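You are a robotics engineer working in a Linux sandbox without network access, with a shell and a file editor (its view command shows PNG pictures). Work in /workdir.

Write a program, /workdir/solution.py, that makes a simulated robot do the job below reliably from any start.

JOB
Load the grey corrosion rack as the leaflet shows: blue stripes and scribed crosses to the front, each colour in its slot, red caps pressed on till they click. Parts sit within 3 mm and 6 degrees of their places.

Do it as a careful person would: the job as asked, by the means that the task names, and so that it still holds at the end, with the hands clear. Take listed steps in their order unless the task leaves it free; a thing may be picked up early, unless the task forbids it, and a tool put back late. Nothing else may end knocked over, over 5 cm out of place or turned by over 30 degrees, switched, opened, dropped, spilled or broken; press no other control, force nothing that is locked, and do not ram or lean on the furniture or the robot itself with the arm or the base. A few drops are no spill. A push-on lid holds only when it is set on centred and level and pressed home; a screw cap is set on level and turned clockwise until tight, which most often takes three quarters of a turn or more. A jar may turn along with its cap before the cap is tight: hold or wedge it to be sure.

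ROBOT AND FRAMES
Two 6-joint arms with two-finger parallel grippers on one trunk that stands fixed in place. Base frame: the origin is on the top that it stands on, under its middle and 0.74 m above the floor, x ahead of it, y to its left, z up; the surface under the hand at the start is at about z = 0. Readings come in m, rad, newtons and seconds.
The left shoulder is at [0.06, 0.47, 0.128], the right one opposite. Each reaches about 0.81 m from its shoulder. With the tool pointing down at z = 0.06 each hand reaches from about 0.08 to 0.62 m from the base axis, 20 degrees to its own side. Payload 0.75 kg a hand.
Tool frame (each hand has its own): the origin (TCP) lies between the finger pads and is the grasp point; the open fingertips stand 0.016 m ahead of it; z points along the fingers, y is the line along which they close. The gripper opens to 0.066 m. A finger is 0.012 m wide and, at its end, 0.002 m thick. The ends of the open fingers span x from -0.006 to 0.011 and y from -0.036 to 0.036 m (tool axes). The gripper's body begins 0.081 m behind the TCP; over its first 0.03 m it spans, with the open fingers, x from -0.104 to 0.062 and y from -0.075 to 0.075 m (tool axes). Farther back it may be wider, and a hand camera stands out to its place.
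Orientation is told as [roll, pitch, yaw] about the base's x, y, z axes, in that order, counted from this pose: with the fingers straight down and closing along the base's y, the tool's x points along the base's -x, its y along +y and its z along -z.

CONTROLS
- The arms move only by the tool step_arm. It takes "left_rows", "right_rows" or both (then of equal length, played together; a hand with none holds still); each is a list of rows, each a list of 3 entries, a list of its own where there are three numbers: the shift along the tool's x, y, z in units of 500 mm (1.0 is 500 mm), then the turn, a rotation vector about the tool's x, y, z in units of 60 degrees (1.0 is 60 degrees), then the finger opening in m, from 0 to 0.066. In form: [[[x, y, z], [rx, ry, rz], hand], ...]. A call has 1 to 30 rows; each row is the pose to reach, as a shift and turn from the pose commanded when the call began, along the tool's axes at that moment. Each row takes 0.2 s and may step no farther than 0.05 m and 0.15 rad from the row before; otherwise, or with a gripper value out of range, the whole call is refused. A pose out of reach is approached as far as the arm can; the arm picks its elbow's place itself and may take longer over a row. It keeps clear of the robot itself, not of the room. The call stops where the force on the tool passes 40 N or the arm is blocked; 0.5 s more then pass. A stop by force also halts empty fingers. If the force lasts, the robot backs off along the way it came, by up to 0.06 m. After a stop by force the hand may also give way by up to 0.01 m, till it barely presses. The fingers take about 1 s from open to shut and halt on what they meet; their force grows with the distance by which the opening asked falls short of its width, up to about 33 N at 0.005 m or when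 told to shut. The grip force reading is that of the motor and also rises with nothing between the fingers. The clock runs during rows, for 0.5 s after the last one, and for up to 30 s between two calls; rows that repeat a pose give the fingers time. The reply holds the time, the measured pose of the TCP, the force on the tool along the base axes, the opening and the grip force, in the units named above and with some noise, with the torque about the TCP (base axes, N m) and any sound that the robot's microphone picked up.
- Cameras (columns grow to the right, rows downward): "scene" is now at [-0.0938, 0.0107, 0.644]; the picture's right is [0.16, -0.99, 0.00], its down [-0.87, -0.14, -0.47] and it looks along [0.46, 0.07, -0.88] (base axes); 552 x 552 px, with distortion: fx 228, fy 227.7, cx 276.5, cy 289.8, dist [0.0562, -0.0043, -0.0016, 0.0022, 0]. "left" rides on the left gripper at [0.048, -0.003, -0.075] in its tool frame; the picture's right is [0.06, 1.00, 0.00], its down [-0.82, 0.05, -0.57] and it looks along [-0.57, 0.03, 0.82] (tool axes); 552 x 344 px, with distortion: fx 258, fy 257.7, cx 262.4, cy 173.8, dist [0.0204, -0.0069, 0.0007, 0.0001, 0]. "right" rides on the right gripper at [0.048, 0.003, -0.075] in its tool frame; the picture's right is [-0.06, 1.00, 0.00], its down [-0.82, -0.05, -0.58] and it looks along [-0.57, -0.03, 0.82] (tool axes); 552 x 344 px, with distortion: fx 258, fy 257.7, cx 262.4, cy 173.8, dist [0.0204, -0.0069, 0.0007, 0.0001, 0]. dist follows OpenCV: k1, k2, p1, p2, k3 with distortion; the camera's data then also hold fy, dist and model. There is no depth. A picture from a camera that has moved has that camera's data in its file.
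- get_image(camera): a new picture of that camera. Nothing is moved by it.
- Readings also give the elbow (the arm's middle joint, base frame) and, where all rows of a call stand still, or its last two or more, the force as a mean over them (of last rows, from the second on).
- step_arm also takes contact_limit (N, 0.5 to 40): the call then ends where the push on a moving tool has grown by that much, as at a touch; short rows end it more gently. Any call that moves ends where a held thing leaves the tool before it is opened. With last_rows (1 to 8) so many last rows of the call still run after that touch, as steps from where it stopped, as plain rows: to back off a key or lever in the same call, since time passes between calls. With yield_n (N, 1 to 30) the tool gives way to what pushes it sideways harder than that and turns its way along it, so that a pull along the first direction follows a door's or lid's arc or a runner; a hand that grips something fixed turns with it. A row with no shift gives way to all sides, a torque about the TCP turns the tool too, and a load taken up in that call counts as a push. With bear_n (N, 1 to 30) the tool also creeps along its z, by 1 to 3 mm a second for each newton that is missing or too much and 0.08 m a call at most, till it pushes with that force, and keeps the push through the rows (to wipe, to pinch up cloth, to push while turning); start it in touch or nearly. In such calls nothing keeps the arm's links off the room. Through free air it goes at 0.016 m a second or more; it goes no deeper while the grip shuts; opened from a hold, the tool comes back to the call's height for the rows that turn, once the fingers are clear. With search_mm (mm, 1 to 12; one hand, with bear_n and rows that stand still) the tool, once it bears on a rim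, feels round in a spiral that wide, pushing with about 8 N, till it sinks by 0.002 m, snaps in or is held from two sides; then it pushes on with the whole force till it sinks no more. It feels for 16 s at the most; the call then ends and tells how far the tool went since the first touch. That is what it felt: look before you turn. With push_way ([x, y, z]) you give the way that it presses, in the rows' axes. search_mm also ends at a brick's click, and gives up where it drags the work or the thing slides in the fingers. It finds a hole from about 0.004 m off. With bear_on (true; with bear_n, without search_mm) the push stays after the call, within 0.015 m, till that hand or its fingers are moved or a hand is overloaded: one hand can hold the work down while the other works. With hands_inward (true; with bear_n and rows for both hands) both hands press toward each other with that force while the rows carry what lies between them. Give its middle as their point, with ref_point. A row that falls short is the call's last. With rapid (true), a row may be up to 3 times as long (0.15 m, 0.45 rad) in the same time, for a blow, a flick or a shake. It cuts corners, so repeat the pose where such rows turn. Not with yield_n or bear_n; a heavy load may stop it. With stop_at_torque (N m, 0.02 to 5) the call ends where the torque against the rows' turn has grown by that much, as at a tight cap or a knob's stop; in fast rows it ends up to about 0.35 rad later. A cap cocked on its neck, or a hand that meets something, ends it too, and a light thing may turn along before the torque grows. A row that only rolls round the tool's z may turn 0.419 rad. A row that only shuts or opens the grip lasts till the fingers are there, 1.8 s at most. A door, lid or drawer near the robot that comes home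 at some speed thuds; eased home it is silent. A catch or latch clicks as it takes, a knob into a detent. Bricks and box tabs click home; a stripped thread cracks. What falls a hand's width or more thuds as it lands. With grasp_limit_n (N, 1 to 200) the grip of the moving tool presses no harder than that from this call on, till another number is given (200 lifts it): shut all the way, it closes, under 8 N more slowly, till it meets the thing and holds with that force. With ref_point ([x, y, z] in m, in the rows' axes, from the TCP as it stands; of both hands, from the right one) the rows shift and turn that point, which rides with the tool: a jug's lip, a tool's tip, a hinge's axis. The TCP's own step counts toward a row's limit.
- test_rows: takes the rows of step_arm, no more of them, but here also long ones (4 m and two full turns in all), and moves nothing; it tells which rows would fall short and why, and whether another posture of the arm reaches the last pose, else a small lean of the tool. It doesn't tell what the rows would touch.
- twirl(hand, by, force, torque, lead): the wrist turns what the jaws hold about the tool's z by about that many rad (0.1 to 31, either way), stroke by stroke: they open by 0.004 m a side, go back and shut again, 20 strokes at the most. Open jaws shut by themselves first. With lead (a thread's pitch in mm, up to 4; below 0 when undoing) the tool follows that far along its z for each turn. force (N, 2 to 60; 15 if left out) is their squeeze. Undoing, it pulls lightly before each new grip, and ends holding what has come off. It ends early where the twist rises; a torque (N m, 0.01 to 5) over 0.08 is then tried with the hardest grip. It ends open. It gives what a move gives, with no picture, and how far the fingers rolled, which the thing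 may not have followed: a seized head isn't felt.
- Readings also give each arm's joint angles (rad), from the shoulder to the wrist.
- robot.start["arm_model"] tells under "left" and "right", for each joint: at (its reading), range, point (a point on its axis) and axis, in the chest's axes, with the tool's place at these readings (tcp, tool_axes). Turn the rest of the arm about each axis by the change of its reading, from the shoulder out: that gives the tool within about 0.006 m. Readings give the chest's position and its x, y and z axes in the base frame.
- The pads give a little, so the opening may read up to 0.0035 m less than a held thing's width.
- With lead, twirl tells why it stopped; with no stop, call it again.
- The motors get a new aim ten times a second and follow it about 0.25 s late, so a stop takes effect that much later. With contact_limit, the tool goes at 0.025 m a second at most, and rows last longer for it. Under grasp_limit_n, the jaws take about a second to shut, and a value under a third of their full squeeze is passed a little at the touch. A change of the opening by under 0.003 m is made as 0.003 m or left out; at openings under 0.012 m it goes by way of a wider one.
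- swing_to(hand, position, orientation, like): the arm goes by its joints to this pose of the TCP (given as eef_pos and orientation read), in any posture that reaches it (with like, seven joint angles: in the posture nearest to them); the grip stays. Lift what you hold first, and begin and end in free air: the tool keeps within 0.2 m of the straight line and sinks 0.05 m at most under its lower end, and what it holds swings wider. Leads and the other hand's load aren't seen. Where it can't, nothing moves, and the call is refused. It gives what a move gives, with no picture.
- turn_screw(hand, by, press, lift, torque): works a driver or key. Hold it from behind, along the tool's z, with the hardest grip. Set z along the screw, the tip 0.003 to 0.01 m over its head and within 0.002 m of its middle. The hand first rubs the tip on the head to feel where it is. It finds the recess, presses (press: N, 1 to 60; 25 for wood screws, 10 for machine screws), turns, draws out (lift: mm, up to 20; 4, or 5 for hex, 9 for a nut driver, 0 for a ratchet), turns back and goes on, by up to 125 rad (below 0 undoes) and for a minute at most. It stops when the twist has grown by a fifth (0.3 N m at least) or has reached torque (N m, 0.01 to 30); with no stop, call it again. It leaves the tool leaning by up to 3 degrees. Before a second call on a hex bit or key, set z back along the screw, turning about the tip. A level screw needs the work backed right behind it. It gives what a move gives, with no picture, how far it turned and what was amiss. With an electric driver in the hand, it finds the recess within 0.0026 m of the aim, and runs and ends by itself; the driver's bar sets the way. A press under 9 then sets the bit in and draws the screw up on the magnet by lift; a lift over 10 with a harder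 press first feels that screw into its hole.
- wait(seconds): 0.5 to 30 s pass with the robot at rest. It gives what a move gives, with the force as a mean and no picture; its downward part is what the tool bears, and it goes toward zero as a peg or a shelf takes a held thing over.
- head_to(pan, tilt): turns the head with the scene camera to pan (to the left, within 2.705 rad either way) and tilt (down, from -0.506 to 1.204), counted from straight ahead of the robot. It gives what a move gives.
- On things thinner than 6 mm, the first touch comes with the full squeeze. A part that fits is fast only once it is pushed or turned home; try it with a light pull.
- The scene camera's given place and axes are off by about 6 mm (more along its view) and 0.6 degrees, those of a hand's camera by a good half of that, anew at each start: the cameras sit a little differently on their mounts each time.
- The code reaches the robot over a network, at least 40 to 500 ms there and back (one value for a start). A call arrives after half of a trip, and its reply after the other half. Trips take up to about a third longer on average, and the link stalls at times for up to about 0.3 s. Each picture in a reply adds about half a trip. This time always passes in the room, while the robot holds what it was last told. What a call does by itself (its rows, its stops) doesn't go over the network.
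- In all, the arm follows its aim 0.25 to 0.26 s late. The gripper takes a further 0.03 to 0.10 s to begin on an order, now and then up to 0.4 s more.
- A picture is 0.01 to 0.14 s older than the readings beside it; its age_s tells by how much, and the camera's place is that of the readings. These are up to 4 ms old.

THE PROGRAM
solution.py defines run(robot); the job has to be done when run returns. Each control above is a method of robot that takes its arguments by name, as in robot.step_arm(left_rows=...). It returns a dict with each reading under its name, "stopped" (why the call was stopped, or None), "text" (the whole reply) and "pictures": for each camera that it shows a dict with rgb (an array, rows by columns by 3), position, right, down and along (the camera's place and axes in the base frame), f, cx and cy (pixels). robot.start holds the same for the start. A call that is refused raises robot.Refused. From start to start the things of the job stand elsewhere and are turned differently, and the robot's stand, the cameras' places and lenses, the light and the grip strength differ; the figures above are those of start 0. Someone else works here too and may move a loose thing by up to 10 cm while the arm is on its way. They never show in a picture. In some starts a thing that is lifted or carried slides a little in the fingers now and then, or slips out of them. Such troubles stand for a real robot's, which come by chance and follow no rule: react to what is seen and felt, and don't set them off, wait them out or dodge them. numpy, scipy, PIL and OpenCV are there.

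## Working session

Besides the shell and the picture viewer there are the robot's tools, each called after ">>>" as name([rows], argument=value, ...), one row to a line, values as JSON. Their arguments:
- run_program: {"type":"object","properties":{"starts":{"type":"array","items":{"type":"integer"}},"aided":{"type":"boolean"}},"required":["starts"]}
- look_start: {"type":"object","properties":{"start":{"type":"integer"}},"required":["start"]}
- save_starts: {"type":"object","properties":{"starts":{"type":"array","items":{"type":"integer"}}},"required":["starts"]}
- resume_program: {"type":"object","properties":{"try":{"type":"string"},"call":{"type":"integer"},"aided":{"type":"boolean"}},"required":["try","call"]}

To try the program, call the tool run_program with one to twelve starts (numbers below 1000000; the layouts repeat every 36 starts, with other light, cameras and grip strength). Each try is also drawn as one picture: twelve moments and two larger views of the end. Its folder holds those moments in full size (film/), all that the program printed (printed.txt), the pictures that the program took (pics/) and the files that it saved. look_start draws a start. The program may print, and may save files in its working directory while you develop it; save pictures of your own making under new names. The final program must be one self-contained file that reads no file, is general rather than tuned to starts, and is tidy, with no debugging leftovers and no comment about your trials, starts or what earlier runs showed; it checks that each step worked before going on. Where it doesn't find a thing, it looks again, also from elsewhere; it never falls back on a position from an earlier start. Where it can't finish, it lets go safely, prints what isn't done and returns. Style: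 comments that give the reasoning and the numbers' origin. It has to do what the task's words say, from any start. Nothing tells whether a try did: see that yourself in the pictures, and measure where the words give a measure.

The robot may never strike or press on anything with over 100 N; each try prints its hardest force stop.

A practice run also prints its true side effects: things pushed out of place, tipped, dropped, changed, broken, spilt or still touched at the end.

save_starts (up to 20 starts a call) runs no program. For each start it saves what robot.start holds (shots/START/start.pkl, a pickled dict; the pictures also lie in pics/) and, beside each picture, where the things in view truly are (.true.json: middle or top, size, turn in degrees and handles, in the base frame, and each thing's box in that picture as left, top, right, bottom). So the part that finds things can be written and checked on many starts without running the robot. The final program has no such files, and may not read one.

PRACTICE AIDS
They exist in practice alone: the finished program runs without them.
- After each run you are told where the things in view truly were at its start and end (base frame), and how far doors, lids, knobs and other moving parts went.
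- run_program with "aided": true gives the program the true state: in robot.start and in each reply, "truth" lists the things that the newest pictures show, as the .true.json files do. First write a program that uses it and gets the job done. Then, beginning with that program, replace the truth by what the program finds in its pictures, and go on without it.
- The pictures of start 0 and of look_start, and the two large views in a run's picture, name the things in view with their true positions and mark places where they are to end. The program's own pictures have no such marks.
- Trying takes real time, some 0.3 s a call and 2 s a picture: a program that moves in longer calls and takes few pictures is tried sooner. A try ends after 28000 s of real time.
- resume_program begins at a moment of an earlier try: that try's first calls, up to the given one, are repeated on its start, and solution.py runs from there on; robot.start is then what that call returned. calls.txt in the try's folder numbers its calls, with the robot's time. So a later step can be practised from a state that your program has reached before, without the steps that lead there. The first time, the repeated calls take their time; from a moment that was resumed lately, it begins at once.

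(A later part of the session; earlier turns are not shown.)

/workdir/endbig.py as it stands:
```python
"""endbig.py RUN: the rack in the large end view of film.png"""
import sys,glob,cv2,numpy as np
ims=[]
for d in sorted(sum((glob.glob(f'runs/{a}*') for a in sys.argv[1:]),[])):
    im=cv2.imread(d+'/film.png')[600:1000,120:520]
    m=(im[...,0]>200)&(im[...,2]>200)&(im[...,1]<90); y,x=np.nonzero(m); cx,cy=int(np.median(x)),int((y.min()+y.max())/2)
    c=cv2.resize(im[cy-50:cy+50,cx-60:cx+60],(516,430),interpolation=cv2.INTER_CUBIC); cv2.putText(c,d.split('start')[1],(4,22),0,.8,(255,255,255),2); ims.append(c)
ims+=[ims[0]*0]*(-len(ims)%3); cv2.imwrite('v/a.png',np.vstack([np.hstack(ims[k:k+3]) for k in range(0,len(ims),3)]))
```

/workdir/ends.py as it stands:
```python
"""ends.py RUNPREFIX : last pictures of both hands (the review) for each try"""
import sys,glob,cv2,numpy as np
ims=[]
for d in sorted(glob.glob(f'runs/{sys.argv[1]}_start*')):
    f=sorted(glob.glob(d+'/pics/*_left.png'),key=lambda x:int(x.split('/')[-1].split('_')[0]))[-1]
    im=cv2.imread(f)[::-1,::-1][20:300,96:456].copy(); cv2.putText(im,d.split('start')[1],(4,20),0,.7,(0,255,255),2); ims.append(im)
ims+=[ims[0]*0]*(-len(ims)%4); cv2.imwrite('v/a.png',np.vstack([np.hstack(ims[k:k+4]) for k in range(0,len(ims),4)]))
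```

```bash
cd /workdir && python endbig.py 058_; cp v/a.png v/b.png; python ends.py 058; md5sum solution.py v/final_c.py runs/058_start1043/solution.py; sed -n 1,24p solution.py; grep -n "open(\|pickle\|truth\|imwrite\|imread\|/workdir\|TODO\|debug" solution.py; grep -n -i "trial\|earlier run\|start [0-9]" solution.py; grep -c "slid in" runs/05[78]_*/printed.txt; grep -c "left the tool" runs/05[78]_*/printed.txt
```

```text
7d87e73ce5ab0a4e6b996aea2f6da55c  solution.py
7d87e73ce5ab0a4e6b996aea2f6da55c  v/final_c.py
7d87e73ce5ab0a4e6b996aea2f6da55c  runs/058_start1043/solution.py
"""Loads the corrosion rack in the order of its leaflet: rods, caps, tubes, funnels, bars, panels.

The arms' readings are degrees off and the seats leave under a millimetre, so everything rests on
the cameras. Each thing has a model whose edges are fitted to the pictures. The arms are first
calibrated by looking at the rack. Each part is then measured just before it is taken, and again
with both hands' cameras as it hovers over its seat; it is lowered in, and looked at once more
after it has been let go. A step that does not come out as intended raises Trouble; the job then
takes stock, looks for whatever has been moved or dropped, and goes on from there.
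"""

from collections import Counter, namedtuple
from copy import copy
from itertools import product

import cv2
import numpy as np
from scipy.ndimage import gaussian_filter, map_coordinates, maximum_filter
from scipy.spatial.transform import Rotation

MM = 0.001
DEG = np.pi / 180
UP = np.array([0.0, 0.0, 1.0])


1168:        upright, trials = kind.turned and abs(rest[2, 2]) > 0.9, []
1171:            trials.append((search(view, group, others, reach), thing.T))
1172:        scores = np.array([score for score, _ in trials])
1174:        for T in [trials[k][1] for k in peaks[np.argsort(-scores[peaks])[:4]]]:
runs/057_start1032/printed.txt:1
runs/057_start1033/printed.txt:0
runs/057_start1034/printed.txt:6
runs/057_start1035/printed.txt:0
runs/057_start1036/printed.txt:0
runs/057_start1037/printed.txt:10
runs/058_start1038/printed.txt:0
runs/058_start1039/printed.txt:2
runs/058_start1040/printed.txt:11
runs/058_start1041/printed.txt:0
runs/058_start1042/printed.txt:0
runs/058_start1043/printed.txt:1
runs/057_start1032/printed.txt:1
runs/057_start1033/printed.txt:0
runs/057_start1034/printed.txt:0
runs/057_start1035/printed.txt:0
runs/057_start1036/printed.txt:0
runs/057_start1037/printed.txt:3
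runs/058_start1038/printed.txt:0
runs/058_start1039/printed.txt:0
runs/058_start1040/printed.txt:0
runs/058_start1041/printed.txt:0
runs/058_start1042/printed.txt:0
runs/058_start1043/printed.txt:1
```

View /workdir/v/a.png

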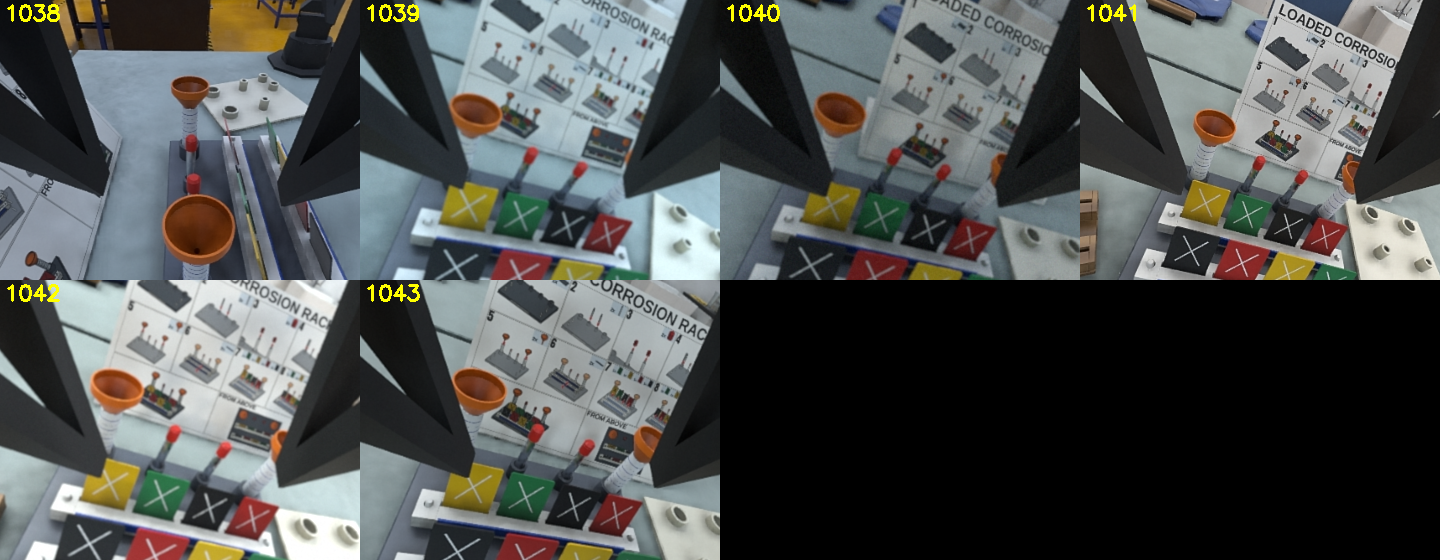

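View /workdir/v/b.png

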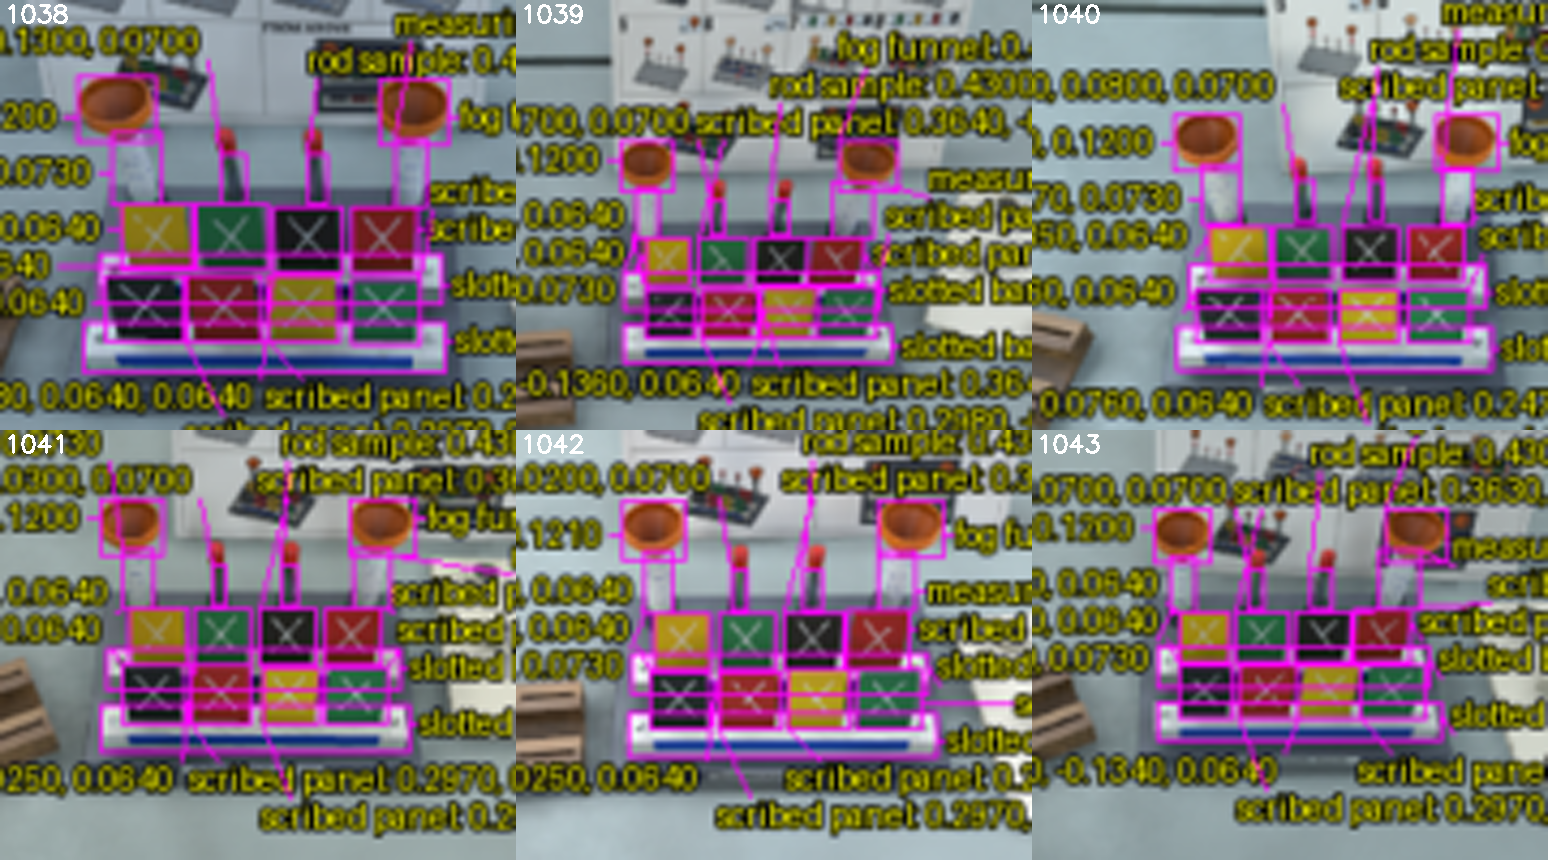

